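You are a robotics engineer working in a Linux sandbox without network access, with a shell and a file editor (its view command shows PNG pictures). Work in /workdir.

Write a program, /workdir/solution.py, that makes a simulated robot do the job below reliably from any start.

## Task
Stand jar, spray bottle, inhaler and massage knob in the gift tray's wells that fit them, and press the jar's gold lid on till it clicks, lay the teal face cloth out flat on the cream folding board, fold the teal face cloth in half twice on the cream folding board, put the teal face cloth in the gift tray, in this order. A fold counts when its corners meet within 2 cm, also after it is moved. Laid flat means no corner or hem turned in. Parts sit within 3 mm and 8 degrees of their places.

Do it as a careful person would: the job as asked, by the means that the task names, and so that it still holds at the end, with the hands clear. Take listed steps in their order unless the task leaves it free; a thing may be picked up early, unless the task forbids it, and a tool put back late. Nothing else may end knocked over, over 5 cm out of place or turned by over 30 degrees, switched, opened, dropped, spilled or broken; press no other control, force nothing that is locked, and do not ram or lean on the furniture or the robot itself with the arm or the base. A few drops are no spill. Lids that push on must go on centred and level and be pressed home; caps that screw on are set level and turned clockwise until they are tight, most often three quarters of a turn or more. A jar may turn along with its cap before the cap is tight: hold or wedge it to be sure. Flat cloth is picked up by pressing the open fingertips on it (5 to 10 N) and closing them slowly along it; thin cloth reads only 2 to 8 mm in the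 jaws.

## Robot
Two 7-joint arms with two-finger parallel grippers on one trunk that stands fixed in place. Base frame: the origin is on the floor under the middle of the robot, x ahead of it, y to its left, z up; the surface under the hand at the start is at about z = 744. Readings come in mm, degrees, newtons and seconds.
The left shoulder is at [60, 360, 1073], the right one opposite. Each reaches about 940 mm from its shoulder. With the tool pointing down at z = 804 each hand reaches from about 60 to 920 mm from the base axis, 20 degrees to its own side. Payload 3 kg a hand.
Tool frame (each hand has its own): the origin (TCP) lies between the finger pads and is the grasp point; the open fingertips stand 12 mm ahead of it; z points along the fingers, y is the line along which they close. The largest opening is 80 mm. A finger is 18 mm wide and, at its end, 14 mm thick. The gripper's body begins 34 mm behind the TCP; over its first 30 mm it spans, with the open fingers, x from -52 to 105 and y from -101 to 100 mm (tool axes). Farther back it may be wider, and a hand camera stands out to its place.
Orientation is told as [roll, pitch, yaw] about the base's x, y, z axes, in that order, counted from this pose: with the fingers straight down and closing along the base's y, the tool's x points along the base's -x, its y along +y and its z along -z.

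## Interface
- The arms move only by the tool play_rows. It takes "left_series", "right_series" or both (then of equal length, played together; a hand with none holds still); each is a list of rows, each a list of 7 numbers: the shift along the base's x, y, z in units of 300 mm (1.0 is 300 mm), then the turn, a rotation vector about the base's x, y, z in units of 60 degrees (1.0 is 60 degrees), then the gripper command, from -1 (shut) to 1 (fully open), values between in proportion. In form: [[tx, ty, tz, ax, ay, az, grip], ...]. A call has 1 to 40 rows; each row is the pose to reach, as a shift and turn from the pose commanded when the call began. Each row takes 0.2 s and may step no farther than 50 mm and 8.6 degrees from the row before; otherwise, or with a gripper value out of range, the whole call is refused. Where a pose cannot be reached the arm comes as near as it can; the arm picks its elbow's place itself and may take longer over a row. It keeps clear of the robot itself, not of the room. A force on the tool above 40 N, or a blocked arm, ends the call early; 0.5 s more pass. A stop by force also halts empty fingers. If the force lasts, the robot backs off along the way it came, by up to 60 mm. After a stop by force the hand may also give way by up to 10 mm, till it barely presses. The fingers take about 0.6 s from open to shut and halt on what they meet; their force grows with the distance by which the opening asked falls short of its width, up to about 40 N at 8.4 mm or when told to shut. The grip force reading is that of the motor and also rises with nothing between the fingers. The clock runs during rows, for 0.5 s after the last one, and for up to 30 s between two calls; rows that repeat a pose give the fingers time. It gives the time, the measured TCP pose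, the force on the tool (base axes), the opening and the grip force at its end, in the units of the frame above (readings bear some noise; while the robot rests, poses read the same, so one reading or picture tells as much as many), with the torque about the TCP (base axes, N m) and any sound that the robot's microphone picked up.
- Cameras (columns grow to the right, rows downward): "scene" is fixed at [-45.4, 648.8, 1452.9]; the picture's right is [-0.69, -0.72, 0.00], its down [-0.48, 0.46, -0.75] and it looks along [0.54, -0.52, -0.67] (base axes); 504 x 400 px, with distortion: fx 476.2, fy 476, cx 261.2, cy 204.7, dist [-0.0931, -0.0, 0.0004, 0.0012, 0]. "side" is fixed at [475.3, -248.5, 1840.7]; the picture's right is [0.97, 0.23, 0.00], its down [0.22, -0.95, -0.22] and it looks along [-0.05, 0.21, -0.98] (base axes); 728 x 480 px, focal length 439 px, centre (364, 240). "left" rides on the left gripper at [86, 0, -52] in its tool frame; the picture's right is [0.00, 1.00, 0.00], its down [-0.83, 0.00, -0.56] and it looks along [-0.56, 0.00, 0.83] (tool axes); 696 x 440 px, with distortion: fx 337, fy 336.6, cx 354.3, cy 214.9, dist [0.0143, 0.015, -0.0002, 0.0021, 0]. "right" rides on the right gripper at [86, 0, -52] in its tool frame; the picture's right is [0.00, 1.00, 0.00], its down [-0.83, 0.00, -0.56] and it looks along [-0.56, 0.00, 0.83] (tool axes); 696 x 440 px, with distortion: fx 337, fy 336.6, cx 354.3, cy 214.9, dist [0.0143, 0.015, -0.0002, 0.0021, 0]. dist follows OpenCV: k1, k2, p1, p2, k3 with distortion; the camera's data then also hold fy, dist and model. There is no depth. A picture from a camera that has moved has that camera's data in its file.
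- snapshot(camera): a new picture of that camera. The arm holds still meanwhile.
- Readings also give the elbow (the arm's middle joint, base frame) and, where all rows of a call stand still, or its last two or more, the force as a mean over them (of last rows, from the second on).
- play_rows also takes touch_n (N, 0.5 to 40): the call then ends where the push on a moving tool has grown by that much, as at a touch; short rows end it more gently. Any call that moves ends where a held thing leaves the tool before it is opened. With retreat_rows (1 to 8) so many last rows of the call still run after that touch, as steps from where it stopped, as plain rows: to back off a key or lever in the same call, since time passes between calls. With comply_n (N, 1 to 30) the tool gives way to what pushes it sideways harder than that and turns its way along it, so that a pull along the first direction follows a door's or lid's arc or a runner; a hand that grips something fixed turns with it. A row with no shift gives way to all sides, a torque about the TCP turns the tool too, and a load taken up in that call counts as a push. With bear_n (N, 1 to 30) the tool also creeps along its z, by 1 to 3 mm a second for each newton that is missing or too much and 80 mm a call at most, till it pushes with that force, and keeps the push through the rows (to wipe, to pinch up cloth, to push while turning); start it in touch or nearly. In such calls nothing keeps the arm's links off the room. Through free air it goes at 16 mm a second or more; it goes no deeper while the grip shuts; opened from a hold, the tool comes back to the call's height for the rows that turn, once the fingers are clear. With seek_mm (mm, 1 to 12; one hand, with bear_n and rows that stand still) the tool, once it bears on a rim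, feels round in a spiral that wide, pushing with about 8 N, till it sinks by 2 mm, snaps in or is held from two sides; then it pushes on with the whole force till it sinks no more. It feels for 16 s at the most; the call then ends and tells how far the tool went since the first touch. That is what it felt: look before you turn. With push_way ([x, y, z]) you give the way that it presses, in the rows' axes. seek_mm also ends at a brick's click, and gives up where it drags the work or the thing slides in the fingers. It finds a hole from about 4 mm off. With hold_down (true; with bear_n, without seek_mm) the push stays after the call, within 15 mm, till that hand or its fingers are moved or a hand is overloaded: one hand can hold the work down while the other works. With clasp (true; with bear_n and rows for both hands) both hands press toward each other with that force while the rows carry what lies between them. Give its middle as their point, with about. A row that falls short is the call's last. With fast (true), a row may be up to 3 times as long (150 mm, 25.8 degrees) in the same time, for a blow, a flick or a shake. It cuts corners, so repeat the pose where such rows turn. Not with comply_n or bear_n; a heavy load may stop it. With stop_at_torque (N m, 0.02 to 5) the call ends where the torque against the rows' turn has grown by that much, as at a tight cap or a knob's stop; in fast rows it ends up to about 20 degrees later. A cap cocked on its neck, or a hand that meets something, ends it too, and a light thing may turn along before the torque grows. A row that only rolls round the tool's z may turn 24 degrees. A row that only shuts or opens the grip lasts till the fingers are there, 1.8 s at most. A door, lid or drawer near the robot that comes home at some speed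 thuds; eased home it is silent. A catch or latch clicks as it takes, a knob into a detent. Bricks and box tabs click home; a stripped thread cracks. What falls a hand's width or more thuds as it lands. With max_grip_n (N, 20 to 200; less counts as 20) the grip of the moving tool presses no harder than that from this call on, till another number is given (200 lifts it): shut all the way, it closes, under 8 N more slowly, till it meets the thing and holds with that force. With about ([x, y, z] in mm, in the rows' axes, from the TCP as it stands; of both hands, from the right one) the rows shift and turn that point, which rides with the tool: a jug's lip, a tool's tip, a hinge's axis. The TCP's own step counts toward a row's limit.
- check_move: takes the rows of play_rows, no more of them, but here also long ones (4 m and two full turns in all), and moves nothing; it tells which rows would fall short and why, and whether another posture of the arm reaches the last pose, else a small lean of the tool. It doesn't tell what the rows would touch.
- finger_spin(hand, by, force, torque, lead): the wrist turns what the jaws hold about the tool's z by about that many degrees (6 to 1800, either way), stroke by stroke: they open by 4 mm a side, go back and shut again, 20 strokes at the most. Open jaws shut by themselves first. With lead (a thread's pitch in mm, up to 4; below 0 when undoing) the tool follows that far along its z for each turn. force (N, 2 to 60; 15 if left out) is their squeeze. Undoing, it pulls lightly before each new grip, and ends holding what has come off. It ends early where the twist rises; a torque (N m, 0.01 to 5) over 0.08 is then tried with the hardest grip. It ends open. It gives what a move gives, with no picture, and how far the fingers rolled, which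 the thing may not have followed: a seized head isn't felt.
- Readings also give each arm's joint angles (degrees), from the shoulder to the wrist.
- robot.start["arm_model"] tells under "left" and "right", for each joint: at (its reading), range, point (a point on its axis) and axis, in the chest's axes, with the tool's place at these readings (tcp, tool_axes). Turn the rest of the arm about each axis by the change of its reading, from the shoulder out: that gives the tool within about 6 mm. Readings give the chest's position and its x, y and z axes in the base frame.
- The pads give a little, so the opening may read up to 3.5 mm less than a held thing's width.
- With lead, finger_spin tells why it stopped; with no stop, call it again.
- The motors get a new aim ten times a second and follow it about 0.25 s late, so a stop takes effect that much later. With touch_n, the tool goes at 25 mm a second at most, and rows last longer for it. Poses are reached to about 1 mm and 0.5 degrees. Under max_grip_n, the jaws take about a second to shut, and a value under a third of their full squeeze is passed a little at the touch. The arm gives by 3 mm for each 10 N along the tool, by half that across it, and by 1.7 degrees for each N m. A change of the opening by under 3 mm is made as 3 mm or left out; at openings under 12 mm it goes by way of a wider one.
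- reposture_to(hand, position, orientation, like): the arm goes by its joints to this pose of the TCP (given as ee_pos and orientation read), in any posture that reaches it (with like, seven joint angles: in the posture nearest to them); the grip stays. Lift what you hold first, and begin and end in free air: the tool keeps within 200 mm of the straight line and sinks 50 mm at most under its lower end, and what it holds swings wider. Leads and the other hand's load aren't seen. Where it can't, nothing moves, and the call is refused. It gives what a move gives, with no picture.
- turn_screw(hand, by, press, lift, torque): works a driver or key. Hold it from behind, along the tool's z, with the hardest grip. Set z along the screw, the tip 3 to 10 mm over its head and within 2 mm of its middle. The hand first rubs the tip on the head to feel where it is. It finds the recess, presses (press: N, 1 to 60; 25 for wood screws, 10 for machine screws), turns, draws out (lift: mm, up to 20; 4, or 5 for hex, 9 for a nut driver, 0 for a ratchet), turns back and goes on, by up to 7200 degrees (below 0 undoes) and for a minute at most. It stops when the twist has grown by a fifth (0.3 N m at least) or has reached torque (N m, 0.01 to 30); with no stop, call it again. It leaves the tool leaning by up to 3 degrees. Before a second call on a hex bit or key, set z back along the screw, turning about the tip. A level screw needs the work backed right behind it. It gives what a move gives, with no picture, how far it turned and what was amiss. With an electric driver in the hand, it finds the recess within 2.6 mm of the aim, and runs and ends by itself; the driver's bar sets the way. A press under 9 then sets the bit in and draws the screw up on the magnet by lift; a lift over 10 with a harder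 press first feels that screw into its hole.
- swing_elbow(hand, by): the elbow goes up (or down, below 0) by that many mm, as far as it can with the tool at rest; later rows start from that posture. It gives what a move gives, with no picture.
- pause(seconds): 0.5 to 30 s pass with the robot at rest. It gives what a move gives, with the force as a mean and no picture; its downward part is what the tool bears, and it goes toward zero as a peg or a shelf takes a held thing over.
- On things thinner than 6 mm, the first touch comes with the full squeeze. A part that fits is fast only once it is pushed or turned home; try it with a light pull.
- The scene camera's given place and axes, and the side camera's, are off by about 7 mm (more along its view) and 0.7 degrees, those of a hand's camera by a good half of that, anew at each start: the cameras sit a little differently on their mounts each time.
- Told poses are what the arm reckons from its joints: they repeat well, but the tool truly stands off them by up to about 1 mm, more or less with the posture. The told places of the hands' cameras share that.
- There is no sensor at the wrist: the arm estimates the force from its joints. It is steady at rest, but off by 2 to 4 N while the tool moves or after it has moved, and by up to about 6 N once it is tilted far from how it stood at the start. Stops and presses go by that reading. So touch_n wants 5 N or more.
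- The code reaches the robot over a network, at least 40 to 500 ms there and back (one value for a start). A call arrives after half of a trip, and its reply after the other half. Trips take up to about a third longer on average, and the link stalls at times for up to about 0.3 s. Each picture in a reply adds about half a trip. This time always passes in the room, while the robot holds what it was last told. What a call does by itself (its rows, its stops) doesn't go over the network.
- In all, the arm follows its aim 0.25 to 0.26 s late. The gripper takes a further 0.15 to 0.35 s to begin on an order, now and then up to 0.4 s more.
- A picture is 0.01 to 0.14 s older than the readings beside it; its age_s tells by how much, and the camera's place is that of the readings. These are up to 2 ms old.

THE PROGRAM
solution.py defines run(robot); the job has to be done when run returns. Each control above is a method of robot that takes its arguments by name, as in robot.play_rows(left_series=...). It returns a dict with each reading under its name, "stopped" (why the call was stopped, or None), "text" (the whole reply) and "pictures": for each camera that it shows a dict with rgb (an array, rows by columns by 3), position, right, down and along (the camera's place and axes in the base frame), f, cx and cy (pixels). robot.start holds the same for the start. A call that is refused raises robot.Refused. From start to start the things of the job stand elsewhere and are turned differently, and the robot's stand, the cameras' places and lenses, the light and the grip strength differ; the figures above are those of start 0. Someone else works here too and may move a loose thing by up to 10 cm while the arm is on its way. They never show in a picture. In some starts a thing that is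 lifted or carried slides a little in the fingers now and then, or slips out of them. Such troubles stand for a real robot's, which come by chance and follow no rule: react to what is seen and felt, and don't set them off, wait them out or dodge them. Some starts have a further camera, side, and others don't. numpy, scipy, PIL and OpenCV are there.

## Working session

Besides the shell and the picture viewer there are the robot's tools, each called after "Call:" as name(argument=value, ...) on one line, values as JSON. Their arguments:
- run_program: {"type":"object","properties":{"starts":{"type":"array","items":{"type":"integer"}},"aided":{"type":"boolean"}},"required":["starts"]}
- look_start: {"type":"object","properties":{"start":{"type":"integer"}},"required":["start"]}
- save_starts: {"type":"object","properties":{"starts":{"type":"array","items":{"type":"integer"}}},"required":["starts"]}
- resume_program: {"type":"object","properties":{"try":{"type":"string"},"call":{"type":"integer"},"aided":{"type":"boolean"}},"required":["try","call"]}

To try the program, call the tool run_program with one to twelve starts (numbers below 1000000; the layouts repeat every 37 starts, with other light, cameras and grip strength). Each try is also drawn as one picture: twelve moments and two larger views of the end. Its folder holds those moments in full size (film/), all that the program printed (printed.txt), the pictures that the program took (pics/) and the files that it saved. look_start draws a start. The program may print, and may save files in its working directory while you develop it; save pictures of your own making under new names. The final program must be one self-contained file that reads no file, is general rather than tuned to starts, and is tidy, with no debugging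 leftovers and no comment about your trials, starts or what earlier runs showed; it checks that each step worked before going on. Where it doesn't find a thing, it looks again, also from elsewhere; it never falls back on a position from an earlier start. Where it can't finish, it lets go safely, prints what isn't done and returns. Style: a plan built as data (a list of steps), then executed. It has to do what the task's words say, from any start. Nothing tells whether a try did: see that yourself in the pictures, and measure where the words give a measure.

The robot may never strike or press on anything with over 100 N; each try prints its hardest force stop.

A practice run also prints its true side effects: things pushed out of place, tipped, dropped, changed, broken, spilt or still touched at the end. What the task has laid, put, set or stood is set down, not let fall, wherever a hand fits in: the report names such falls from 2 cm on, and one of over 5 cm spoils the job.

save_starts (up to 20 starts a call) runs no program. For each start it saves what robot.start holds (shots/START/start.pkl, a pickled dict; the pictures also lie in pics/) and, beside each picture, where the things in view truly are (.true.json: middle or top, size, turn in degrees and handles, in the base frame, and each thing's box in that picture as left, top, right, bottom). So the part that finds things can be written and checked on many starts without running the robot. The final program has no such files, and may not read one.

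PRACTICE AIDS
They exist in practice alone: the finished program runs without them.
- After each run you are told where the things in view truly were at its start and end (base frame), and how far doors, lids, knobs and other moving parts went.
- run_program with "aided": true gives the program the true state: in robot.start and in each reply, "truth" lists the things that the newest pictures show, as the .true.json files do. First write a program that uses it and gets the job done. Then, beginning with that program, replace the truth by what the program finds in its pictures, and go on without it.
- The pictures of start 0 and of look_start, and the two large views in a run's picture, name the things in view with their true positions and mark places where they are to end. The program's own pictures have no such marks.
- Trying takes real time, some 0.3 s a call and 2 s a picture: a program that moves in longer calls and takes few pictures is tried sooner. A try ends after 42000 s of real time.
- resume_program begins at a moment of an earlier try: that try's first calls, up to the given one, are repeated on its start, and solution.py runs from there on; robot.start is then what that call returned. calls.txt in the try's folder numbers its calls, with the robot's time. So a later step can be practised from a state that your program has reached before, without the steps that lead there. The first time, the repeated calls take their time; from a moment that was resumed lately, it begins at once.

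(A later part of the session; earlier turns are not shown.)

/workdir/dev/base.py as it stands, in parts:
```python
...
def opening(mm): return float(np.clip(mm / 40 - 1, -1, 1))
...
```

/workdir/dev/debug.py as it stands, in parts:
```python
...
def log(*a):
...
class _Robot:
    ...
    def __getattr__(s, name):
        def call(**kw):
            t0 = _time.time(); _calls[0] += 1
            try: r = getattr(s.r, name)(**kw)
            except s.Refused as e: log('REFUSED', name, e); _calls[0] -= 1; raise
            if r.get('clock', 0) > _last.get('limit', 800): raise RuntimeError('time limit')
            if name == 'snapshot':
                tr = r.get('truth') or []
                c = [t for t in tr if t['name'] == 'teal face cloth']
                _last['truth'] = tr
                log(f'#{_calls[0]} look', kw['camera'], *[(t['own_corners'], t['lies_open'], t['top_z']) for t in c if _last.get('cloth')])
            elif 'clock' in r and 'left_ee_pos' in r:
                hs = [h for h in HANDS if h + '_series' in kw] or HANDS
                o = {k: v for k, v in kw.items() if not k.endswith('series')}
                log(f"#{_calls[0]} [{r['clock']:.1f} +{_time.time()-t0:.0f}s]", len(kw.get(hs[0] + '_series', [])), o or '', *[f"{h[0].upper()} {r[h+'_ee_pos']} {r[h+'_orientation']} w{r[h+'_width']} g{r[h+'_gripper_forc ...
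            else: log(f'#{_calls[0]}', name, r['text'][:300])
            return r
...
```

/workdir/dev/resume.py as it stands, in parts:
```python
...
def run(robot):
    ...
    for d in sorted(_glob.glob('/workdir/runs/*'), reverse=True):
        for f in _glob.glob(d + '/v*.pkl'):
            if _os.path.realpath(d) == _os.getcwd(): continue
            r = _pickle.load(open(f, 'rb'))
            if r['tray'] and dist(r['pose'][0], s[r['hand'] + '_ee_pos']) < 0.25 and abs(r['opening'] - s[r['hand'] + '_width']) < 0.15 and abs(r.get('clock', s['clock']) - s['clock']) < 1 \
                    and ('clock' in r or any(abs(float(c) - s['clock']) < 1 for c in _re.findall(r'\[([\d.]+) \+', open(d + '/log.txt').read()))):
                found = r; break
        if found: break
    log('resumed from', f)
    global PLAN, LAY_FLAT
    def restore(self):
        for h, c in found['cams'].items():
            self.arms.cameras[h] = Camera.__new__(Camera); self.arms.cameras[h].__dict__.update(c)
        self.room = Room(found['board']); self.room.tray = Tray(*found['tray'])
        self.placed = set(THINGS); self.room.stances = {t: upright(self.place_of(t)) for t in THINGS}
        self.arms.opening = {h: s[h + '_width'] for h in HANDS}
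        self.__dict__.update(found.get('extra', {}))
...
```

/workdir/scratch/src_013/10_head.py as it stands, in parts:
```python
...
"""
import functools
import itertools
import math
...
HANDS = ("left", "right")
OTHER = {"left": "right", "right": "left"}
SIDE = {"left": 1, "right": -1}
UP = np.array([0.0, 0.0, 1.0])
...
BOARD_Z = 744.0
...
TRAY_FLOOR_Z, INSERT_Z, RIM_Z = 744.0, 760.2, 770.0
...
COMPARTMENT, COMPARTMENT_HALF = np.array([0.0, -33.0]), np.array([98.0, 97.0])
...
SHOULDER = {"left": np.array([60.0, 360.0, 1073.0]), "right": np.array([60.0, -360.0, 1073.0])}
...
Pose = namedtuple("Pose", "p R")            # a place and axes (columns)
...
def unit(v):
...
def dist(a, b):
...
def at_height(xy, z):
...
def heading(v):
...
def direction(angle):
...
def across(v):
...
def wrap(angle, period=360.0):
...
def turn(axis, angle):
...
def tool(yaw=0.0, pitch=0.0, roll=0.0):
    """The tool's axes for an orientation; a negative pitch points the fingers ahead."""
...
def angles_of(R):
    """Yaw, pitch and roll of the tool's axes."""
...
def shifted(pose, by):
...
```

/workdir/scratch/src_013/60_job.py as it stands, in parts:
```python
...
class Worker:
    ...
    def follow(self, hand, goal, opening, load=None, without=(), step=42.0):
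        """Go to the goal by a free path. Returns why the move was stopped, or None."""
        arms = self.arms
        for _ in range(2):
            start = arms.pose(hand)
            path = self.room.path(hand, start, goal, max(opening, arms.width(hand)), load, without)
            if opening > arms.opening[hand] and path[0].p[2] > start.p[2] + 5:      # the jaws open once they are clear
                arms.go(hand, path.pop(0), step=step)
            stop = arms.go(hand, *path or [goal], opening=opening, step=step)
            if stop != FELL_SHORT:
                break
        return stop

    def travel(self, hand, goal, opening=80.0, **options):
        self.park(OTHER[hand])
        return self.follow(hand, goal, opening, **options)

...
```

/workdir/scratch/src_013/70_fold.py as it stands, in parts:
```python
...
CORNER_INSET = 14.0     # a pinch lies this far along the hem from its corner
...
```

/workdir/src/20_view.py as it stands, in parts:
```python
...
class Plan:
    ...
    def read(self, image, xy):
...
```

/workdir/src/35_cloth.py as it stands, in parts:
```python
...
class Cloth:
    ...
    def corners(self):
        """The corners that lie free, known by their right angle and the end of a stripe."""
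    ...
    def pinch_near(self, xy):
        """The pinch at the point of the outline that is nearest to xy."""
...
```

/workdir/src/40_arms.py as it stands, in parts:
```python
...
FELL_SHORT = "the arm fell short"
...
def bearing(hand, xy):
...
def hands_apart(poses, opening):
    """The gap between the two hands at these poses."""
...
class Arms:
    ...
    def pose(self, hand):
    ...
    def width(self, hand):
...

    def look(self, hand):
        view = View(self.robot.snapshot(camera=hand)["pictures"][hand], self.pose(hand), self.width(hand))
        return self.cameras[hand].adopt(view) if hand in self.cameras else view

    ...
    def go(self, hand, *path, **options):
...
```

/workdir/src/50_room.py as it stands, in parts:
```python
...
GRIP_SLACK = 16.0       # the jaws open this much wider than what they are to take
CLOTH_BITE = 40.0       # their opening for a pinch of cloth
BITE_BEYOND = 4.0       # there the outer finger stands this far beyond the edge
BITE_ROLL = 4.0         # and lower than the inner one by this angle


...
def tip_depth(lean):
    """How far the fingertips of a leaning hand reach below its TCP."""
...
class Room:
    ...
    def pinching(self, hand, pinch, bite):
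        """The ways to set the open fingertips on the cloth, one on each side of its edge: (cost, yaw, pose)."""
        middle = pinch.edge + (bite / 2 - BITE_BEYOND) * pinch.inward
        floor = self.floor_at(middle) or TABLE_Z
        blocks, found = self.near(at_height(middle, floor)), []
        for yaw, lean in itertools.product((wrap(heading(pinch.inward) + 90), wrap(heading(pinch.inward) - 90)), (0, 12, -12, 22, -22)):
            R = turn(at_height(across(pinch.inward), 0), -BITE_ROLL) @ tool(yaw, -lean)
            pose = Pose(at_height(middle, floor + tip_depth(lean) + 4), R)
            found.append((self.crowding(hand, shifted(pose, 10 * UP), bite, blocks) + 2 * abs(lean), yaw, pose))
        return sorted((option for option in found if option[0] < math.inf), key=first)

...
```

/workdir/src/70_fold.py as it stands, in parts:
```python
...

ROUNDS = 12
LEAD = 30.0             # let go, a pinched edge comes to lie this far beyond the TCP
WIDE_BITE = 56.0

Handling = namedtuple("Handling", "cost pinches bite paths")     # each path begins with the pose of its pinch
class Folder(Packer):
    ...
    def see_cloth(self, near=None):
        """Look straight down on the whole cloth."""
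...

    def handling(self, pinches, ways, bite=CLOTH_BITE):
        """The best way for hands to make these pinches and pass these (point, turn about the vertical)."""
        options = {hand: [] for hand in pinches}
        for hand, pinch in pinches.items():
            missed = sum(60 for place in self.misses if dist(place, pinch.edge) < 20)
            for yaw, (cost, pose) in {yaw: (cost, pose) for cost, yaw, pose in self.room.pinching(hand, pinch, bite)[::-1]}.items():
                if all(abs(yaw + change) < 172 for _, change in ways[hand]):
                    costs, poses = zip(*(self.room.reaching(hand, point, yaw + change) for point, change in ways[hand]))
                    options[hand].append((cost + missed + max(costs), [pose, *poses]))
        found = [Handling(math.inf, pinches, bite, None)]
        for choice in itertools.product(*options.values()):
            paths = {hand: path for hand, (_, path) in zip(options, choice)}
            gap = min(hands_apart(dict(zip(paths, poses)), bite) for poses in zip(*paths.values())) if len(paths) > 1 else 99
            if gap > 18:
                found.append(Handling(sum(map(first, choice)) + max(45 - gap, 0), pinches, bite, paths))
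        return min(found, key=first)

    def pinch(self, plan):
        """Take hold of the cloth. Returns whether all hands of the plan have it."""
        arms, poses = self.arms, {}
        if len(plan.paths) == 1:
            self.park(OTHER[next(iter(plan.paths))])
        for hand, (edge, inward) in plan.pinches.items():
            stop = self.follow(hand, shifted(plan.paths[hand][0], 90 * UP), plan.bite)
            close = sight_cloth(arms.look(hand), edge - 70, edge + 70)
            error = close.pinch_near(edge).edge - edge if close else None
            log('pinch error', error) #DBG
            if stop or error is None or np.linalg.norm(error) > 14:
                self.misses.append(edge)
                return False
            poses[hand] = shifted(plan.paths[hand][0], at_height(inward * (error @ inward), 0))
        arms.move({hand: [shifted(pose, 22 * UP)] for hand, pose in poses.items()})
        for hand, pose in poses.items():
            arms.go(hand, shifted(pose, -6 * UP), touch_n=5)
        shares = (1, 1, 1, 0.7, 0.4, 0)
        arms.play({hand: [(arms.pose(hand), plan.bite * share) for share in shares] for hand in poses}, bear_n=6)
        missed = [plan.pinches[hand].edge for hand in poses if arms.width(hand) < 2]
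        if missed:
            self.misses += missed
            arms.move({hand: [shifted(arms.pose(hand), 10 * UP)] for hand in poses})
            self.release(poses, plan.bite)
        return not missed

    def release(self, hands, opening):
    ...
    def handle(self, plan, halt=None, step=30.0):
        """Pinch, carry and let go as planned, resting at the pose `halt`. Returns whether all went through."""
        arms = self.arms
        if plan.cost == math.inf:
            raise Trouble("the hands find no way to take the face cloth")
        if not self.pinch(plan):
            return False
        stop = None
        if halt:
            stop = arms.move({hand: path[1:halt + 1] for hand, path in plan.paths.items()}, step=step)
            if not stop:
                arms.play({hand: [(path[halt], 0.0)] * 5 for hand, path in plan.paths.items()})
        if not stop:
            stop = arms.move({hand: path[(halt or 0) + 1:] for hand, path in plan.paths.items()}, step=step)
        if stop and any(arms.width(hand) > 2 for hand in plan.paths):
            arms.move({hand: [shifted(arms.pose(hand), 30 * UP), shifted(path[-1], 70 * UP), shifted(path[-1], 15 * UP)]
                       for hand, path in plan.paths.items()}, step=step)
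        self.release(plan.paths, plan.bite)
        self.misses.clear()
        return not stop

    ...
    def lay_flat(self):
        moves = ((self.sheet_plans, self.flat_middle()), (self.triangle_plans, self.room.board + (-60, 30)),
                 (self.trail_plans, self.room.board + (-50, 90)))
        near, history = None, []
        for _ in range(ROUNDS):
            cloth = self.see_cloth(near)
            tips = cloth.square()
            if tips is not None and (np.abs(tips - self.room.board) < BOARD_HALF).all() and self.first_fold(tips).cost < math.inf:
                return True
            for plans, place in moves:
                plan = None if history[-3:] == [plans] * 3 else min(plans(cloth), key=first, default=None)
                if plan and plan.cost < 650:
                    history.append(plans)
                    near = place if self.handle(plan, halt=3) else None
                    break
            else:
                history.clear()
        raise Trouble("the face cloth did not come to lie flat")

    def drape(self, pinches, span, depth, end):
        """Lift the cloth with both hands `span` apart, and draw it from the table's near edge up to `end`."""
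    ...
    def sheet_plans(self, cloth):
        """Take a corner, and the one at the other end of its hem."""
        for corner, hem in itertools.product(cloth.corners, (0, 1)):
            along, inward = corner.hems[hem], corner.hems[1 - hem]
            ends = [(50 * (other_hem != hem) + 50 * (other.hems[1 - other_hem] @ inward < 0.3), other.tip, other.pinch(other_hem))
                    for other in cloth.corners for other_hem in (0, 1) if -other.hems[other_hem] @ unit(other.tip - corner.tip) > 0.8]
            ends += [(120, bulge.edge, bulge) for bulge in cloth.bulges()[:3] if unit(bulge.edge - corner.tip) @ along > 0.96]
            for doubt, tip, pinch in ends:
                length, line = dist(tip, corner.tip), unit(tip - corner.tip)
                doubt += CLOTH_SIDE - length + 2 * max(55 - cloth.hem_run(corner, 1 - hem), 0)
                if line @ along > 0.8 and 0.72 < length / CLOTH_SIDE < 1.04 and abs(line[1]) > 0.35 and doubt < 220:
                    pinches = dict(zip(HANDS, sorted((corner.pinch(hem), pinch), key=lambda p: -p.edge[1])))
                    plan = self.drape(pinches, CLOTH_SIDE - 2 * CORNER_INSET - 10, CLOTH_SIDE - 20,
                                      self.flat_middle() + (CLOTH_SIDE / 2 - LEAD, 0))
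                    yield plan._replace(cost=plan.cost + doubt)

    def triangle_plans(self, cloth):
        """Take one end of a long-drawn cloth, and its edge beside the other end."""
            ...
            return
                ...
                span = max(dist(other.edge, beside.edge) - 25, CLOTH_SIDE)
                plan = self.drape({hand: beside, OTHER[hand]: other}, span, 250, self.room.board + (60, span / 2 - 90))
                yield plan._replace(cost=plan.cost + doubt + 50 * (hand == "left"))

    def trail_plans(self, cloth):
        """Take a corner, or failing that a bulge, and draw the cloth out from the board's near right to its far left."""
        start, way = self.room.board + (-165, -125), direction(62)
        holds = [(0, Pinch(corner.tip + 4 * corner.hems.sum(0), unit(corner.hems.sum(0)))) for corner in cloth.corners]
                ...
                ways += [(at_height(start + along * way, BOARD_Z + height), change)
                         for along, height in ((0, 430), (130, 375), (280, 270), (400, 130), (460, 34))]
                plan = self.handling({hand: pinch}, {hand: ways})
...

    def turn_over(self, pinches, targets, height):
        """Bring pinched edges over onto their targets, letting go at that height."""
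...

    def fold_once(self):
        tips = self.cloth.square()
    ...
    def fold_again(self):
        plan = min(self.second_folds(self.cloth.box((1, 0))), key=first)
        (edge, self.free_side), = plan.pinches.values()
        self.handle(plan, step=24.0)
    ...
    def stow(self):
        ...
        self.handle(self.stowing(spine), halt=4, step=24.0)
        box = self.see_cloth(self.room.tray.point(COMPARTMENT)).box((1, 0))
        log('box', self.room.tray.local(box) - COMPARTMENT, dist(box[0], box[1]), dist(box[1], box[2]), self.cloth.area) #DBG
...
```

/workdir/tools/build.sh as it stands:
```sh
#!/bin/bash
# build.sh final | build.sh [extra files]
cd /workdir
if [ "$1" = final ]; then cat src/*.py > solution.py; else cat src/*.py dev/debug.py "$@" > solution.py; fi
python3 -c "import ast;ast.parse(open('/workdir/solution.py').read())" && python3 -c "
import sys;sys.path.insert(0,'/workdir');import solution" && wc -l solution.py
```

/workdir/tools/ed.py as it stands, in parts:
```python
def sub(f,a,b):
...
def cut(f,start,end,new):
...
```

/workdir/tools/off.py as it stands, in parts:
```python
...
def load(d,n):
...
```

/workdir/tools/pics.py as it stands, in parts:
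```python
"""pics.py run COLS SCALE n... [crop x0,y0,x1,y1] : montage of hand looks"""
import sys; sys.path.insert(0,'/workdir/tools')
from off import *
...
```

View /workdir/scratch/m.png

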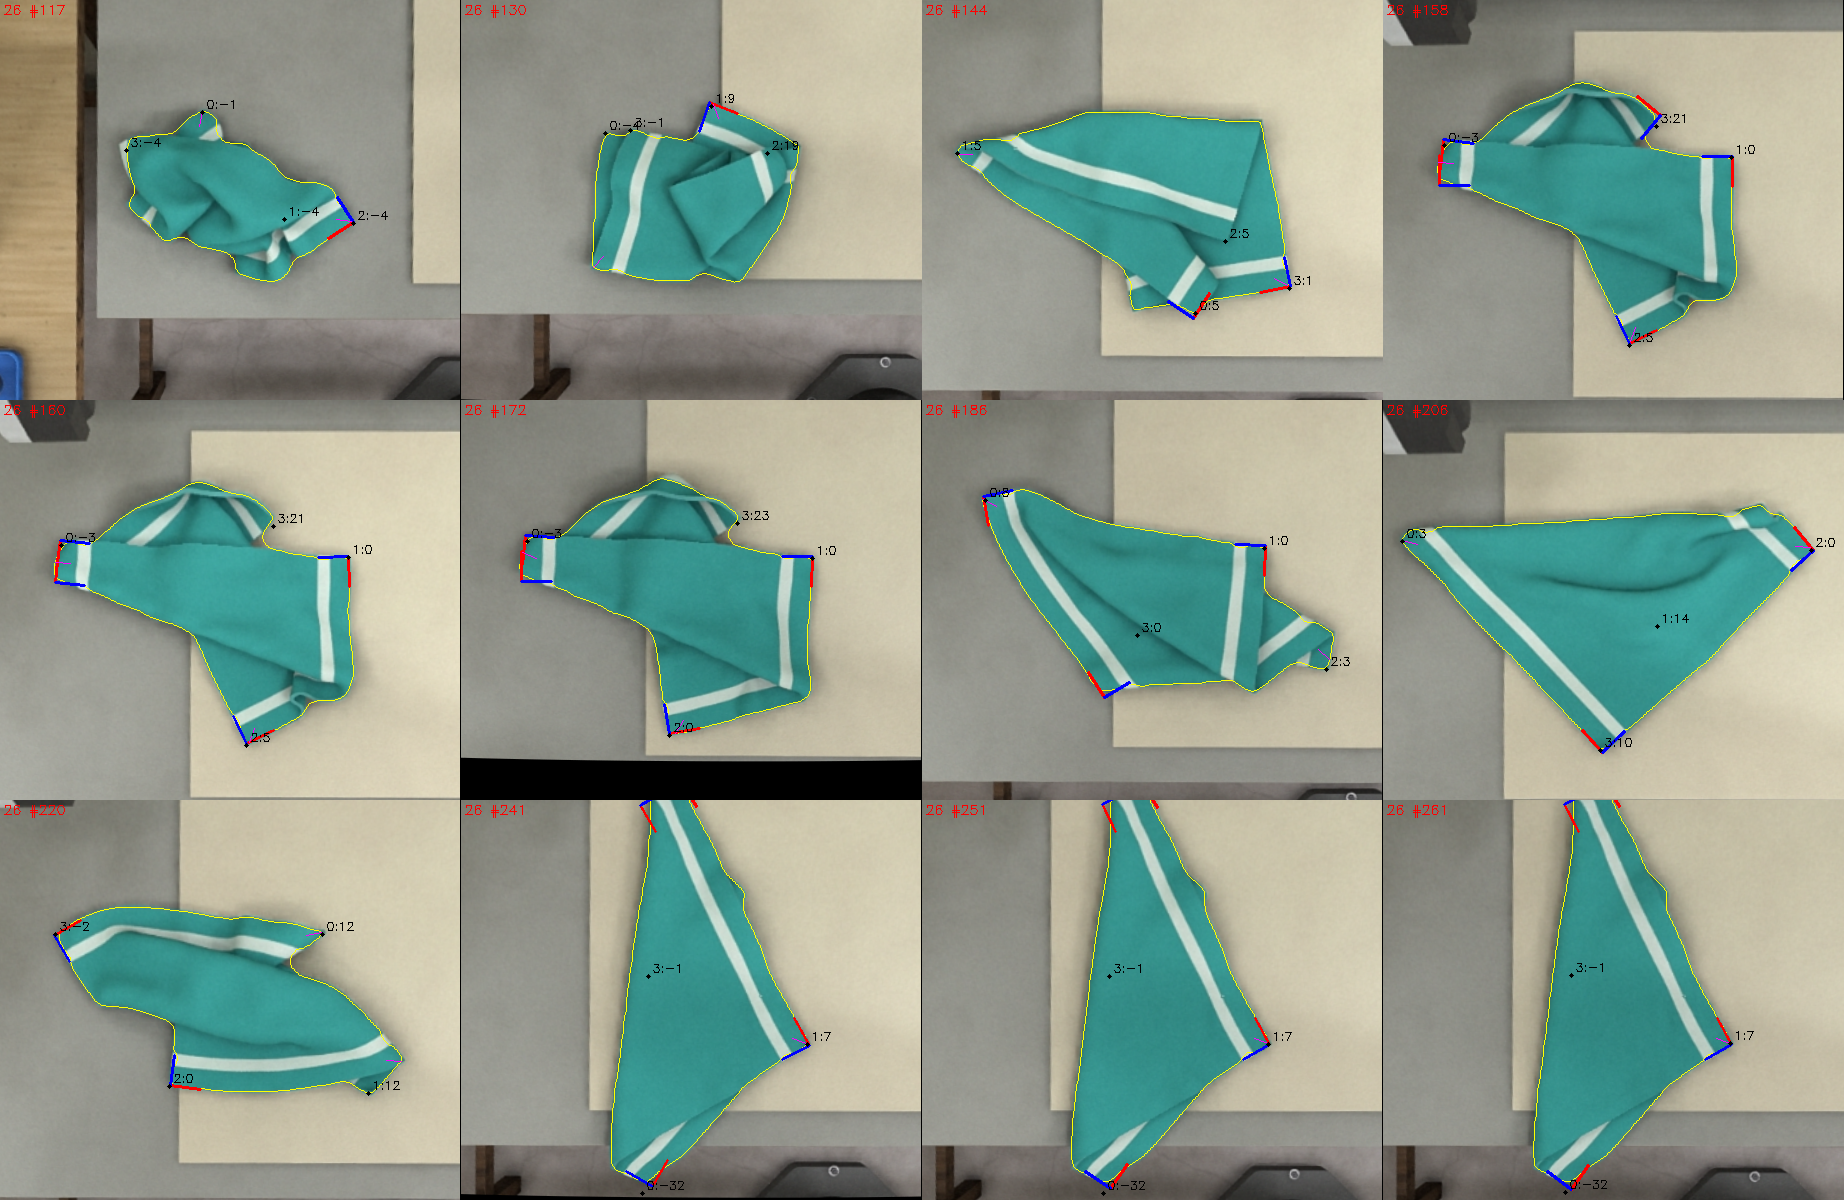

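```bash
cd /workdir; cat tools/ed.py; cat > scratch/e1.py <<'E'
import sys; sys.path.insert(0,'/workdir/tools')
from ed import *
sub('src/40_arms.py','''    def look(self, hand):
''','''    def twisted(self, hand):
        """Whether the shoulder or the wrist has turned over, so that its joints soon come to their ends."""
        joints = self.reading[hand + "_joint angles"]
        return abs(joints[0] + SIDE[hand] * bearing(hand, self.pose(hand).p)) > 100 or (joints[5] < 0 and abs(joints[4]) > 100)

    def reposture(self, hand, point, yaw):
        """Go to the point by the joints, ending with the elbow up and the fingers down."""
        out = bearing(hand, point)
        with contextlib.suppress(self.robot.Refused):
            self.reading = self.robot.reposture_to(hand=hand, position=point.tolist(), orientation=[0, 0, yaw],
                                                   like=[-SIDE[hand] * out, 10, 0, 115, 0, 55, SIDE[hand] * (yaw - out)])

    def look(self, hand):
''')
sub('src/10_head.py','import functools\n','import contextlib\nimport functools\n')
cut('src/60_job.py','''        for _ in range(2):
            start = arms.pose(hand)''','''    def travel(''','''        for attempt in range(3):
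            start = arms.pose(hand)
            path = self.room.path(hand, start, goal, max(opening, arms.width(hand)), load, without)
            if opening > arms.opening[hand] and path[0].p[2] > start.p[2] + 5:      # the jaws open once they are clear
                arms.go(hand, path.pop(0), step=step)
            stop = arms.go(hand, *path or [goal], opening=opening, step=step)
            if attempt == 0 and (stop == FELL_SHORT or arms.twisted(hand)):
                self.untwist(hand, goal)
            elif stop != FELL_SHORT:
                break
        return stop

    def untwist(self, hand, goal):
        """Bring the arm back to its usual posture, high over the goal and away from the wall."""
        def aloft(point):
            point = np.array([min(point[0], self.room.wall - 200), point[1], max(point[2], 1000)])
            reach = point[:2] - SHOULDER[hand][:2]
            return at_height(SHOULDER[hand][:2] + min(np.linalg.norm(reach), 680) * unit(reach), point[2])

        here = self.arms.pose(hand)
        self.arms.go(hand, Pose(at_height(here.p, max(here.p[2], 900)), here.R), Pose(aloft(here.p), here.R))
        if self.arms.pose(hand).p[2] > 890:
            self.arms.reposture(hand, aloft(goal.p), float(angles_of(goal.R)[0]))

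''')
sub('src/50_room.py','''CLOTH_BITE = 40.0       # their opening for a pinch of cloth
BITE_BEYOND = 4.0       # there the outer finger stands this far beyond the edge
BITE_ROLL = 4.0         # and lower than the inner one by this angle
''','''CLOTH_BITE = 40.0       # their usual opening for a pinch of cloth
BITE_BEYOND = 4.0       # there the outer finger stands this far beyond the edge
''')
sub('src/50_room.py','(bite / 2 - BITE_BEYOND)','(bite.opening / 2 - BITE_BEYOND)')
sub('src/50_room.py','''        for yaw, lean in itertools.product((wrap(heading(pinch.inward) + 90), wrap(heading(pinch.inward) - 90)), (0, 12, -12, 22, -22)):
            R = turn(at_height(across(pinch.inward), 0), -BITE_ROLL) @ tool(yaw, -lean)''','''        for side, lean in itertools.product((90, -90), (0, 12, -12, 22, -22, 32, -32)):
            yaw = wrap(heading(pinch.inward) + side)
            R = turn(at_height(across(pinch.inward), 0), -bite.roll) @ tool(yaw, -lean)''')
sub('src/50_room.py','shifted(pose, 10 * UP), bite, blocks)','shifted(pose, 10 * UP), bite.opening, blocks)')
f='src/70_fold.py'
sub(f,'''ROUNDS = 12
LEAD = 30.0             # let go, a pinched edge comes to lie this far beyond the TCP
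WIDE_BITE = 56.0
''','''ROUNDS = 20

# A pinch: the jaws' opening; the roll that brings the outer finger down beside the layers; how far the pinch draws
# the cloth toward its edge; and how far beyond the TCP that edge comes to lie when it is let go.
Bite = namedtuple("Bite", "opening roll drag lead")
ONE_LAYER, TWO_LAYERS, FOUR_LAYERS = Bite(CLOTH_BITE, 4, 12, 32), Bite(CLOTH_BITE, 8, 15, 32), Bite(56.0, 12, 0, 30)
FIRST_BITE, SECOND_INSET, RELEASE = ONE_LAYER, 45.0, 40.0
''')
sub(f,'def handling(self, pinches, ways, bite=CLOTH_BITE):','def handling(self, pinches, ways, bite=ONE_LAYER):')
sub(f,'hands_apart(dict(zip(paths, poses)), bite)','hands_apart(dict(zip(paths, poses)), bite.opening)')
sub(f,'90 * UP), plan.bite)','90 * UP), plan.bite.opening)')
sub(f,'plan.bite * share','plan.bite.opening * share')
sub(f,'self.release(poses, plan.bite)','self.release(poses, plan.bite.opening)')
sub(f,'self.release(plan.paths, plan.bite)','self.release(plan.paths, plan.bite.opening)')
sub(f,'(CLOTH_SIDE / 2 - LEAD, 0)','(CLOTH_SIDE / 2 - ONE_LAYER.lead, 0)')
sub(f,'''                plan = self.drape({hand: beside, OTHER[hand]: other}, span, 250, self.room.board + (60, span / 2 - 90))''',
'''                end = self.room.board + (60, span / 2 - 90) - np.clip((self.room.board[1] - 75) / 150, 0, 1) * np.array([45, 55])
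                plan = self.drape({hand: beside, OTHER[hand]: other}, span, 250, end)''')
sub(f,'start, way = self.room.board + (-165, -125), direction(62)','start, way = self.room.board + (-175, -140), direction(62)')
sub(f,'((0, 430), (130, 375), (280, 270), (400, 130), (460, 34))','((0, 430), (20, 370), (130, 345), (270, 255), (370, 130), (415, 34))')
sub(f,'self.room.board + (-50, 90)))','self.room.board + (-60, 50)))')
cut(f,'    def turn_over(','    def fold_once(','''    def turn_over(self, pinches, targets, bite, height):
        """Bring pinched edges over onto their targets, letting go at that height."""
        ways = {}
        for hand, (edge, inward) in pinches.items():
            start, end = edge + 16 * inward, targets[hand] - (bite.drag + bite.lead) * unit(targets[hand] - edge)
            ways[hand] = [(at_height(start + share * (end - start), BOARD_Z + up), 0)
                          for share, up in ((0.1, 65), (0.35, 105), (0.65, 105), (0.92, height + 30), (1, height))]
        return self.handling(pinches, ways, bite)

    def first_fold(self, tips):
        """Both hands bring the near corners onto the far ones."""
        pinches, targets = {}, {}
        for hand, (near, far, other) in zip(HANDS, (tips[[3, 2, 0]], tips[[0, 1, 3]])):
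            inset = CORNER_INSET * unit(other - near)
            pinches[hand], targets[hand] = Pinch(near + inset, unit(far - near)), far + inset
        return self.turn_over(pinches, targets, FIRST_BITE, 28)

    def second_folds(self, box):
        """One hand brings a short edge onto the other, holding it near its two corners."""
        ends = box[1:3] + SECOND_INSET * unit(box[0] - box[1])
        for hand, (edge, target) in itertools.product(HANDS, (ends, ends[::-1])):
            plan = self.turn_over({hand: Pinch(edge, unit(target - edge))}, {hand: target}, TWO_LAYERS, 36)
            spine = Pinch(box[[0, 3]].mean(0) + (target - edge) / 4, unit(box[1] - box[0]))
            yield plan._replace(cost=plan.cost + self.stowing(spine).cost)

    def stowing(self, spine):
        """One hand takes the folded cloth by its first spine and draws it into the compartment."""
        tray, plans = self.room.tray, []
        middle = tray.point(COMPARTMENT)
        for hand, side in itertools.product(HANDS, range(0, 360, 90)):
            inward = direction(tray.yaw + side)
            change = wrap(heading(inward) - heading(spine.inward))
            ways = [(at_height(spine.edge + 30 * spine.inward, BOARD_Z + 90), 0),
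                    (at_height(spine.edge + 60 * spine.inward, BOARD_Z + 225), 0)]
            ways += [(at_height(middle + along * inward, TRAY_FLOOR_Z + height), change)
                     for along, height in ((45, 225), (45, 160), (5, 120), (-40, 70), (-52, 34))]
            plan = self.handling({hand: spine}, {hand: ways}, FOUR_LAYERS)
            plans.append(plan._replace(cost=plan.cost + 0.2 * abs(change)))
        return min(plans, key=first)

''')
cut(f,'''        (edge, self.free_side), = plan.pinches.values()''','''        box = self.see_cloth(self.room.tray''','''        (edge, inward), = plan.pinches.values()
        self.handle(plan, step=24.0)
        box = self.see_cloth(edge + 0.75 * CLOTH_SIDE * inward - (30, 0)).box((1, 0))
        log('box', box, dist(box[0], box[1]), dist(box[1], box[2]), self.cloth.area) #DBG
        return max(dist(box[0], box[1]), dist(box[1], box[2])) < CLOTH_SIDE / 2 + 35

    def stow(self):
        box = self.cloth.box((1, 0))
        spine = self.cloth.pinch_near(box[[0, 3]].mean(0))._replace(inward=unit(box[1] - box[0]))
        self.handle(self.stowing(spine), halt=4, step=24.0)
''')
sub('dev/debug.py',''' F{r[h+'_ft_force']}" for h in hs]''',''' F{r[h+'_ft_force']} J{np.round(r[h+'_joint angles']).astype(int).tolist()}" for h in hs]''')
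sub('dev/debug.py','''if 'sound' in k or 'heard' in k])''','''if 'sound' in k or 'heard' in k or 'out of reach' in k])''')
sub('dev/debug.py','''hs = [h for h in HANDS if h + '_series' in kw] or HANDS''','''hs = [h for h in HANDS if h + '_series' in kw or kw.get('hand') == h] or HANDS''')
E
python3 scratch/e1.py && sed -n '1,40p' scratch/t22.py; python3 - <<'E'
import json,glob,collections
c=collections.defaultdict(list)
for s in range(37):
    for f in glob.glob(f'/workdir/shots/{s}/pics/*.true.json'):
        d=json.load(open(f)); d=d if isinstance(d,list) else d.get('things',d)
        b=[t for t in d if t['name']=='cream folding board']
        if b: c[tuple(b[0]['top'][:2])].append(s); break
for k in sorted(c): print(k,c[k])
E
```

```text
def sub(f,a,b):
    f='/workdir/'+f; s=open(f).read(); assert s.count(a)>=1,(f,a[:60]); open(f,'w').write(s.replace(a,b,1))
def cut(f,start,end,new):
    f='/workdir/'+f; s=open(f).read(); i=s.index(start); j=s.index(end,i) if end else len(s); open(f,'w').write(s[:i]+new+s[j:])
import sys; sys.path.insert(0,'tools')
from off import *
class R: start={}
def desc(p):
    if p.paths is None or p.cost==math.inf: return 'NONE'
    return f'{p.cost:4.0f} '+' '.join(h[0]+f'{angles_of(q[0].R)[0]:.0f}/{math.degrees(math.acos(-q[0].R[2,2])):.0f}>{math.degrees(math.acos(min(1,-q[-1].R[2,2]))):.0f}' for h,q in p.paths.items())
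for n in range(int(sys.argv[1]),37,int(sys.argv[2])):
    w=Folder(R); r=w.room=room_of(n); t0=time.time()
    r.stances={t:upright(w.place_of(t)) for t in THINGS}
    M=w.flat_middle(); h=CLOTH_SIDE/2
    tips=M+np.array([[-h,-h],[h,-h],[h,h],[-h,h]])
    pin={'left':Pinch(tips[3]-(0,14),np.array([1.,0])),'right':Pinch(tips[0]+(0,14),np.array([1.,0]))}
    lay=w.drape(pin,258,276,M+(h-LEAD,0))
    f1=w.first_fold(tips)
    box=M+np.array([[-4,-h],[h,-h],[h,h],[-4,h]])
    f2=min(w.second_folds(box),key=first); (e,d),=f2.pinches.values()
    st=w.stowing(Pinch(e+h*d,d))
    s=r.board+(-165,-125); way=direction(62); A=s+470*way; C=A-390*way
    tri=[w.drape({'left':Pinch(A,-way),'right':Pinch(C+80*direction(62+k*45),direction(62-k*45))},315,240,r.board+(60,77)) for k in (1,-1)]
    print(n,r.board,'lay',desc(lay),'| f1',desc(f1),'| f2',d[1].round(),desc(f2),'| st',desc(st),'| tri',*map(desc,tri),f'{time.time()-t0:.0f}s')
(522.0, 25.0) [0, 2, 25, 36]
(522.0, 125.0) [19, 23]
(522.0, 175.0) [13]
(522.0, 225.0) [21]
(522.0, 325.0) [16]
(572.0, 75.0) [9, 29, 35]
(572.0, 125.0) [15]
(572.0, 175.0) [18]
(572.0, 325.0) [14, 27]
(622.0, 25.0) [6, 10, 20, 28, 30, 31, 32, 34]
(622.0, 125.0) [7, 8]
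(622.0, 175.0) [4]
(622.0, 225.0) [24, 33]
(622.0, 275.0) [17]
(672.0, 75.0) [3, 22]
(672.0, 175.0) [12]
(672.0, 275.0) [26]
(722.0, 25.0) [1, 5, 11]
```

```bash
cd /workdir; tools/build.sh dev/resume.py; python3 - <<'E'
import re
s=open('/workdir/scratch/t22.py').read()
s=s.replace('h-LEAD','h-32').replace('box=M+np.array([[-4,-h],[h,-h],[h,h],[-4,h]])','box=M+np.array([[-16,-h],[h-12,-h],[h-12,h],[-16,h]])').replace('st=w.stowing(Pinch(e+h*d,d))','st=w.stowing(Pinch(M+(-16,0)+(h/2-15)*d,np.array([1.,0])))')
s=s.replace("s=r.board+(-165,-125); way=direction(62); A=s+470*way","s=r.board+(-175,-140); way=direction(62); A=s+430*way").replace("r.board+(60,77)","r.board+(60,77)-np.clip((r.board[1]-75)/150,0,1)*np.array([45,55])")
open('/workdir/scratch/t22.py','w').write(s)
E
(python3 scratch/t22.py 0 2 > scratch/a0.txt &  python3 scratch/t22.py 1 2 > scratch/a1.txt; wait); sort -n scratch/a0.txt scratch/a1.txt | sed 's/  */ /g' | cut -c1-200
```

```text
1941 solution.py
0 [522. 25.] lay 0 l-90/4>0 r90/4>0 | f1 0 l-90/4>0 r90/4>0 | f2 1.0 71 l0/8>0 | st 64 r90/12>0 | tri 0 l-28/4>0 r107/4>0 0 l-28/4>0 r17/4>0 3s
1 [722. 25.] lay 48 l-90/4>0 r90/4>8 | f1 11 l-90/4>0 r90/4>8 | f2 -1.0 82 l0/8>22 | st 49 r90/12>0 | tri 15 l-28/4>0 r107/4>8 8 l-28/4>0 r17/4>8 3s
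2 [522. 25.] lay 0 l-90/4>0 r90/4>0 | f1 0 l-90/4>0 r90/4>0 | f2 1.0 57 l0/8>0 | st 50 r90/12>0 | tri 0 l-28/4>0 r107/4>0 0 l-28/4>0 r17/4>0 2s
3 [672. 75.] lay 2 l-90/4>0 r90/4>0 | f1 0 l-90/4>0 r90/4>0 | f2 -1.0 63 l0/8>0 | st 52 r90/12>0 | tri 0 l-28/4>0 r107/4>0 0 l-28/4>0 r17/4>0 3s
4 [622. 175.] lay 0 l-90/4>0 r90/4>0 | f1 0 l-90/4>0 r90/4>0 | f2 -1.0 56 l0/8>0 | st 49 l-90/12>0 | tri 0 l-28/4>0 r107/4>0 0 l-28/4>0 r17/4>0 3s
5 [722. 25.] lay 38 l-90/4>0 r90/4>8 | f1 9 l-90/4>0 r90/4>8 | f2 -1.0 84 l0/8>22 | st 51 r90/12>0 | tri 15 l-28/4>0 r107/4>8 8 l-28/4>0 r17/4>8 3s
6 [622. 25.] lay 0 l-90/4>0 r90/4>0 | f1 0 l-90/4>0 r90/4>0 | f2 -1.0 56 l0/8>0 | st 49 r90/12>0 | tri 0 l-28/4>0 r107/4>0 0 l-28/4>0 r17/4>0 2s
7 [622. 125.] lay 0 l-90/4>0 r90/4>0 | f1 0 l-90/4>0 r90/4>0 | f2 1.0 94 l0/8>0 | st 87 r90/12>25 | tri 0 l-28/4>0 r107/4>0 0 l-28/4>0 r17/4>0 3s
8 [622. 125.] lay 0 l-90/4>0 r90/4>0 | f1 0 l-90/4>0 r90/4>0 | f2 -1.0 58 l0/8>0 | st 51 r90/12>0 | tri 0 l-28/4>0 r107/4>0 0 l-28/4>0 r17/4>0 3s
9 [572. 75.] lay 0 l-90/4>0 r90/4>0 | f1 0 l-90/4>0 r90/4>0 | f2 -1.0 56 l0/8>0 | st 49 r90/12>0 | tri 0 l-28/4>0 r107/4>0 0 l-28/4>0 r17/4>0 2s
10 [622. 25.] lay 0 l-90/4>0 r90/4>0 | f1 0 l-90/4>0 r90/4>0 | f2 -1.0 56 l0/8>0 | st 49 r90/12>0 | tri 0 l-28/4>0 r107/4>0 0 l-28/4>0 r17/4>0 1s
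11 [722. 25.] lay 38 l-90/4>0 r90/4>8 | f1 9 l-90/4>0 r90/4>8 | f2 -1.0 97 l0/8>22 | st 64 r90/12>0 | tri 15 l-28/4>0 r107/4>8 8 l-28/4>0 r17/4>8 2s
12 [672. 175.] lay 48 l-90/4>0 r90/4>8 | f1 9 l-90/4>0 r90/4>8 | f2 -1.0 79 l0/8>0 | st 72 r90/12>0 | tri 0 l-28/4>0 r107/4>0 0 l-28/4>0 r17/4>0 1s
13 [522. 175.] lay 12 l-90/4>0 r90/4>0 | f1 0 l-90/4>0 r90/4>0 | f2 1.0 57 l0/8>0 | st 50 l-90/12>0 | tri 12 l-28/4>0 r107/4>0 12 l-28/4>0 r17/4>0 1s
14 [572. 325.] lay 134 l-90/4>0 r90/4>8 | f1 40 l-90/4>0 r90/4>8 | f2 -1.0 57 l0/8>0 | st 50 l-90/12>0 | tri 0 l-28/4>0 r107/4>0 0 l-28/4>0 r17/4>0 2s
15 [572. 125.] lay 0 l-90/4>0 r90/4>0 | f1 0 l-90/4>0 r90/4>0 | f2 1.0 95 l0/8>0 | st 88 r90/12>25 | tri 0 l-28/4>0 r107/4>0 0 l-28/4>0 r17/4>0 2s
16 [522. 325.] lay 12 l-90/4>0 r90/4>0 | f1 0 l-90/4>0 r90/4>0 | f2 1.0 56 l0/8>0 | st 50 l-90/12>0 | tri 0 l-28/4>0 r107/4>0 0 l-28/4>0 r17/4>0 1s
17 [622. 275.] lay 67 l-90/4>0 r90/4>16 | f1 14 l-90/4>0 r90/4>8 | f2 1.0 57 l0/8>0 | st 51 l-90/12>0 | tri 0 l-28/4>0 r107/4>0 0 l-28/4>0 r17/4>0 1s
18 [572. 175.] lay 0 l-90/4>0 r90/4>0 | f1 0 l-90/4>0 r90/4>0 | f2 -1.0 56 l0/8>0 | st 50 l-90/12>0 | tri 0 l-28/4>0 r107/4>0 0 l-28/4>0 r17/4>0 2s
19 [522. 125.] lay 3 l-90/4>0 r90/4>0 | f1 0 l-90/4>0 r90/4>0 | f2 -1.0 56 l0/8>0 | st 50 l-90/12>0 | tri 12 l-28/4>0 r107/4>0 12 l-28/4>0 r17/4>0 2s
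20 [622. 25.] lay 0 l-90/4>0 r90/4>0 | f1 0 l-90/4>0 r90/4>0 | f2 -1.0 56 l0/8>0 | st 50 r90/12>0 | tri 0 l-28/4>0 r107/4>0 0 l-28/4>0 r17/4>0 2s
21 [522. 225.] lay 12 l-90/4>0 r90/4>0 | f1 0 l-90/4>0 r90/4>0 | f2 1.0 57 l0/8>0 | st 51 l-90/12>0 | tri 12 l-28/4>0 r107/4>0 12 l-28/4>0 r17/4>0 2s
22 [672. 75.] lay 2 l-90/4>0 r90/4>0 | f1 0 l-90/4>0 r90/4>0 | f2 -1.0 61 l0/8>0 | st 50 r90/12>0 | tri 0 l-28/4>0 r107/4>0 0 l-28/4>0 r17/4>0 3s
23 [522. 125.] lay 3 l-90/4>0 r90/4>0 | f1 0 l-90/4>0 r90/4>0 | f2 1.0 57 l0/8>0 | st 50 l-90/12>0 | tri 12 l-28/4>0 r107/4>0 12 l-28/4>0 r17/4>0 2s
24 [622. 225.] lay 57 l-90/4>0 r90/4>0 | f1 3 l-90/4>0 r90/4>0 | f2 -1.0 56 l0/8>0 | st 49 l-90/12>0 | tri 0 l-28/4>0 r107/4>0 0 l-28/4>0 r17/4>0 3s
25 [522. 25.] lay 0 l-90/4>0 r90/4>0 | f1 0 l-90/4>0 r90/4>0 | f2 1.0 93 l0/8>0 | st 86 r90/12>25 | tri 0 l-28/4>0 r107/4>0 0 l-28/4>0 r17/4>0 1s
26 [672. 275.] lay 136 l-90/4>0 r90/4>27 | f1 143 l-90/4>0 r90/4>22 | f2 -1.0 56 l0/8>0 | st 49 l-90/12>0 | tri 20 l-28/4>0 r107/4>8 12 l-28/4>0 r17/4>8 2s
27 [572. 325.] lay 106 l-90/4>0 r90/4>8 | f1 26 l-90/4>0 r90/4>8 | f2 -1.0 57 l0/8>0 | st 50 l-90/12>0 | tri 0 l-28/4>0 r107/4>0 0 l-28/4>0 r17/4>0 1s
28 [622. 25.] lay 0 l-90/4>0 r90/4>0 | f1 0 l-90/4>0 r90/4>0 | f2 -1.0 57 l0/8>0 | st 50 r90/12>0 | tri 0 l-28/4>0 r107/4>0 0 l-28/4>0 r17/4>0 2s
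29 [572. 75.] lay 0 l-90/4>0 r90/4>0 | f1 0 l-90/4>0 r90/4>0 | f2 1.0 95 l0/8>0 | st 89 r90/12>25 | tri 0 l-28/4>0 r107/4>0 0 l-28/4>0 r17/4>0 2s
30 [622. 25.] lay 0 l-90/4>0 r90/4>0 | f1 0 l-90/4>0 r90/4>0 | f2 -1.0 57 l0/8>0 | st 50 r90/12>0 | tri 0 l-28/4>0 r107/4>0 0 l-28/4>0 r17/4>0 2s
31 [622. 25.] lay 0 l-90/4>0 r90/4>0 | f1 0 l-90/4>0 r90/4>0 | f2 -1.0 56 l0/8>0 | st 49 r90/12>0 | tri 0 l-28/4>0 r107/4>0 0 l-28/4>0 r17/4>0 1s
32 [622. 25.] lay 0 l-90/4>0 r90/4>0 | f1 0 l-90/4>0 r90/4>0 | f2 -1.0 76 l0/8>0 | st 69 r90/12>0 | tri 0 l-28/4>0 r107/4>0 0 l-28/4>0 r17/4>0 2s
33 [622. 225.] lay 23 l-90/4>0 r90/4>8 | f1 3 l-90/4>0 r90/4>0 | f2 1.0 56 l0/8>0 | st 49 l-90/12>0 | tri 0 l-28/4>0 r107/4>0 0 l-28/4>0 r17/4>0 1s
34 [622. 25.] lay 0 l-90/4>0 r90/4>0 | f1 0 l-90/4>0 r90/4>0 | f2 -1.0 58 l0/8>0 | st 51 r90/12>0 | tri 0 l-28/4>0 r107/4>0 0 l-28/4>0 r17/4>0 2s
35 [572. 75.] lay 0 l-90/4>0 r90/4>0 | f1 0 l-90/4>0 r90/4>0 | f2 1.0 56 l0/8>0 | st 49 r90/12>0 | tri 0 l-28/4>0 r107/4>0 0 l-28/4>0 r17/4>0 1s
36 [522. 25.] lay 0 l-90/4>0 r90/4>0 | f1 0 l-90/4>0 r90/4>0 | f2 1.0 58 l0/8>0 | st 51 r90/12>0 | tri 0 l-28/4>0 r107/4>0 0 l-28/4>0 r17/4>0 2s
```

```bash
cd /workdir; python3 - <<'E'
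import sys; sys.path.insert(0,'/workdir/tools')
from ed import *
sub('src/50_room.py','''            pose = Pose(at_height(middle, floor + tip_depth(lean) + 4), R)''','''            pose = Pose(at_height(middle, floor + tip_depth(lean) + 2 + (bite.opening / 2 + 7) * math.sin(math.radians(bite.roll))), R)''')
E
tools/build.sh dev/resume.py
```

```text
1941 solution.py
```

Call:
resume_program(try="014_start0", call=160, aided=true)

```text
start 0: the program ran to its end; ended at 284 s after 0 calls; force stops 0; side effects: none; picture: runs/017_start0/film.png
truly, at the start (base frame, mm): brown gift tray middle [522.0, -301.0, 755.0], turned 99.0 degrees; green balm jar middle [542.0, 438.0, 759.0], turned -14.0 degrees; sealed spray bottle middle [637.0, 462.0, 779.0], turned -94.0 degrees; white inhaler stick middle [687.0, 348.0, 773.0], turned -50.0 degrees; wooden massage knob middle [452.0, 235.0, 769.0], turned -108.0 degrees; gold lid middle [593.0, 276.0, 748.0], turned -10.0 degrees; teal face cloth middle [394.0, 374.0, 762.0], its own corners [[477.0, 422.0, 753.0], [417.0, 305.0, 743.0], [395.0, 250.0, 743.0], [434.0, 507.0, 743.0]], 28% lying open; cream folding board top [522.0, 25.0, 744.0], turned -90.0 degrees; gift tray top [554.0, -296.0, 744.0], turned 99.0 degrees; open bottle of rub middle [235.0, 636.0, 771.0], turned 51.0 degrees
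truly, at the end (base frame, mm): brown gift tray middle [523.0, -303.0, 755.0], turned 99.0 degrees; green balm jar middle [437.0, -388.0, 763.0], turned -124.0 degrees; sealed spray bottle middle [428.0, -335.0, 783.0], turned -163.0 degrees; white inhaler stick middle [422.0, -290.0, 777.0], turned -110.0 degrees; wooden massage knob middle [415.0, -246.0, 773.0], turned -167.0 degrees; gold lid middle [437.0, -388.0, 782.0], turned -59.0 degrees; teal face cloth middle [507.0, 49.0, 747.0], its own corners [[661.0, 191.0, 751.0], [651.0, -101.0, 753.0], [356.0, -95.0, 752.0], [368.0, 203.0, 747.0]], 100% lying open; cream folding board top [522.0, 25.0, 744.0], turned -90.0 degrees; gift tray top [555.0, -297.0, 744.0], turned 99.0 degrees; blue spray box middle [375.0, -535.0, 781.0], turned 0.0 degrees; purple roll-on box middle [379.0, -603.0, 781.0], turned 0.0 degrees; yellow balm box middle [375.0, -671.0, 781.0], turned 0.0 degrees; red inhaler box middle [379.0, -739.0, 781.0], turned 0.0 degrees
^^^^^^^
  File "solution.py", line 1820, in run
    if step.action(worker, *step.arguments):
       ~~~~~~~~~~~^^^^^^^^^^^^^^^^^^^^^^^^^
  File "solution.py", line 1923, in restore
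    for h, c in found['cams'].items():
                ~~~~~^^^^^^^^
TypeError: 'NoneType' object is not subscriptable
```

```bash
cd /workdir; python3 tools/folds.py 017_start0 | cut -c1-200; tail -5 runs/017_start0/log.txt | cut -c1-200
```

```text
== 017_start0
  File "solution.py", line 1923, in restore
    for h, c in found['cams'].items():
                ~~~~~^^^^^^^^
TypeError: 'NoneType' object is not subscriptable
```

```bash
cd /workdir; head -3 runs/017_start0/log.txt; grep -n "^#159\|^#160" runs/014_start0/log.txt | cut -c1-200; sed -n '158,161p' runs/014_start0/calls.txt; python3 -c "
import pickle;r=pickle.load(open('runs/014_start0/v160.pkl','rb'));print(r['pose'][0],r['opening'],r.get('clock'),r['hand'],r['tray'])"
```

```text
resumed from /workdir/runs/010_start0/v056.pkl
Traceback (most recent call last):
  File "solution.py", line 1903, in run
295:#159 [284.3 +10s] 15  L [520.7, 45.6, 1114.4] [0.2, 22.0, 0.2] w80.0 g0.1 F[1.0, 0.6, -0.6] 
296:#160 look left ([[661.0, 191.0, 751.0], [651.0, -101.0, 753.0], [356.0, -95.0, 752.0], [368.0, 203.0, 747.0]], 1.0, 754.0)
158 280.8 s play_rows
159 284.3 s play_rows
160 284.4 s snapshot
161 290.9 s play_rows
[ 520.7   45.6 1114.4] 80.0 284.3 left (array([ 522.18358002, -299.56200542]), np.float64(99.29203993790658))
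```

```bash
cd /workdir; sed -i 's/< 0.25 and abs(r\[.opening.\] - s\[r\[.hand.\] + ._width.\]) < 0.15/< 1.0/' dev/resume.py; grep -n "1.0 and" dev/resume.py | cut -c1-200; sed -i "s/    log('resumed from', f)/    log('resumed from', f, s['clock'], s['left_ee_pos'], s['left_width'])/" dev/resume.py; tools/build.sh dev/resume.py
```

```text
12:            if r['tray'] and dist(r['pose'][0], s[r['hand'] + '_ee_pos']) < 1.0 and abs(r.get('clock', s['clock']) - s['clock']) < 1 \
1941 solution.py
```

Call:
resume_program(try="014_start0", call=160, aided=true)

```text
start 0: the program ran to its end; ended at 406 s after 53 calls; force stops 0; side effects: none; picture: runs/018_start0/film.png
truly, at the start (base frame, mm): brown gift tray middle [522.0, -301.0, 755.0], turned 99.0 degrees; green balm jar middle [542.0, 438.0, 759.0], turned -14.0 degrees; sealed spray bottle middle [637.0, 462.0, 779.0], turned -94.0 degrees; white inhaler stick middle [687.0, 348.0, 773.0], turned -50.0 degrees; wooden massage knob middle [452.0, 235.0, 769.0], turned -108.0 degrees; gold lid middle [593.0, 276.0, 748.0], turned -10.0 degrees; teal face cloth middle [394.0, 374.0, 762.0], its own corners [[477.0, 422.0, 753.0], [417.0, 305.0, 743.0], [395.0, 250.0, 743.0], [434.0, 507.0, 743.0]], 28% lying open; cream folding board top [522.0, 25.0, 744.0], turned -90.0 degrees; gift tray top [554.0, -296.0, 744.0], turned 99.0 degrees; open bottle of rub middle [235.0, 636.0, 771.0], turned 51.0 degrees
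truly, at the end (base frame, mm): brown gift tray middle [523.0, -303.0, 755.0], turned 99.0 degrees; green balm jar middle [437.0, -388.0, 763.0], turned -124.0 degrees; sealed spray bottle middle [428.0, -335.0, 783.0], turned -163.0 degrees; white inhaler stick middle [422.0, -290.0, 777.0], turned -110.0 degrees; wooden massage knob middle [415.0, -246.0, 773.0], turned -167.0 degrees; gold lid middle [437.0, -388.0, 782.0], turned -59.0 degrees; teal face cloth middle [558.0, -282.0, 761.0], its own corners [[513.0, -371.0, 766.0], [499.0, -334.0, 747.0], [492.0, -334.0, 751.0], [493.0, -344.0, 749.0]], 25% lying open; cream folding board top [522.0, 25.0, 744.0], turned -90.0 degrees; gift tray top [555.0, -297.0, 744.0], turned 99.0 degrees; blue spray box middle [375.0, -535.0, 781.0], turned 0.0 degrees; purple roll-on box middle [379.0, -603.0, 781.0], turned 0.0 degrees; open bottle of rub middle [235.0, 636.0, 771.0], turned 51.0 degrees; open bottle of rub middle [235.0, 694.0, 771.0], turned -168.0 degrees; yellow balm box middle [375.0, -671.0, 781.0], turned 0.0 degrees; small blue tray middle [175.0, 665.0, 747.0], turned -90.0 degrees; red inhaler box middle [379.0, -739.0, 781.0], turned 0.0 degrees
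```

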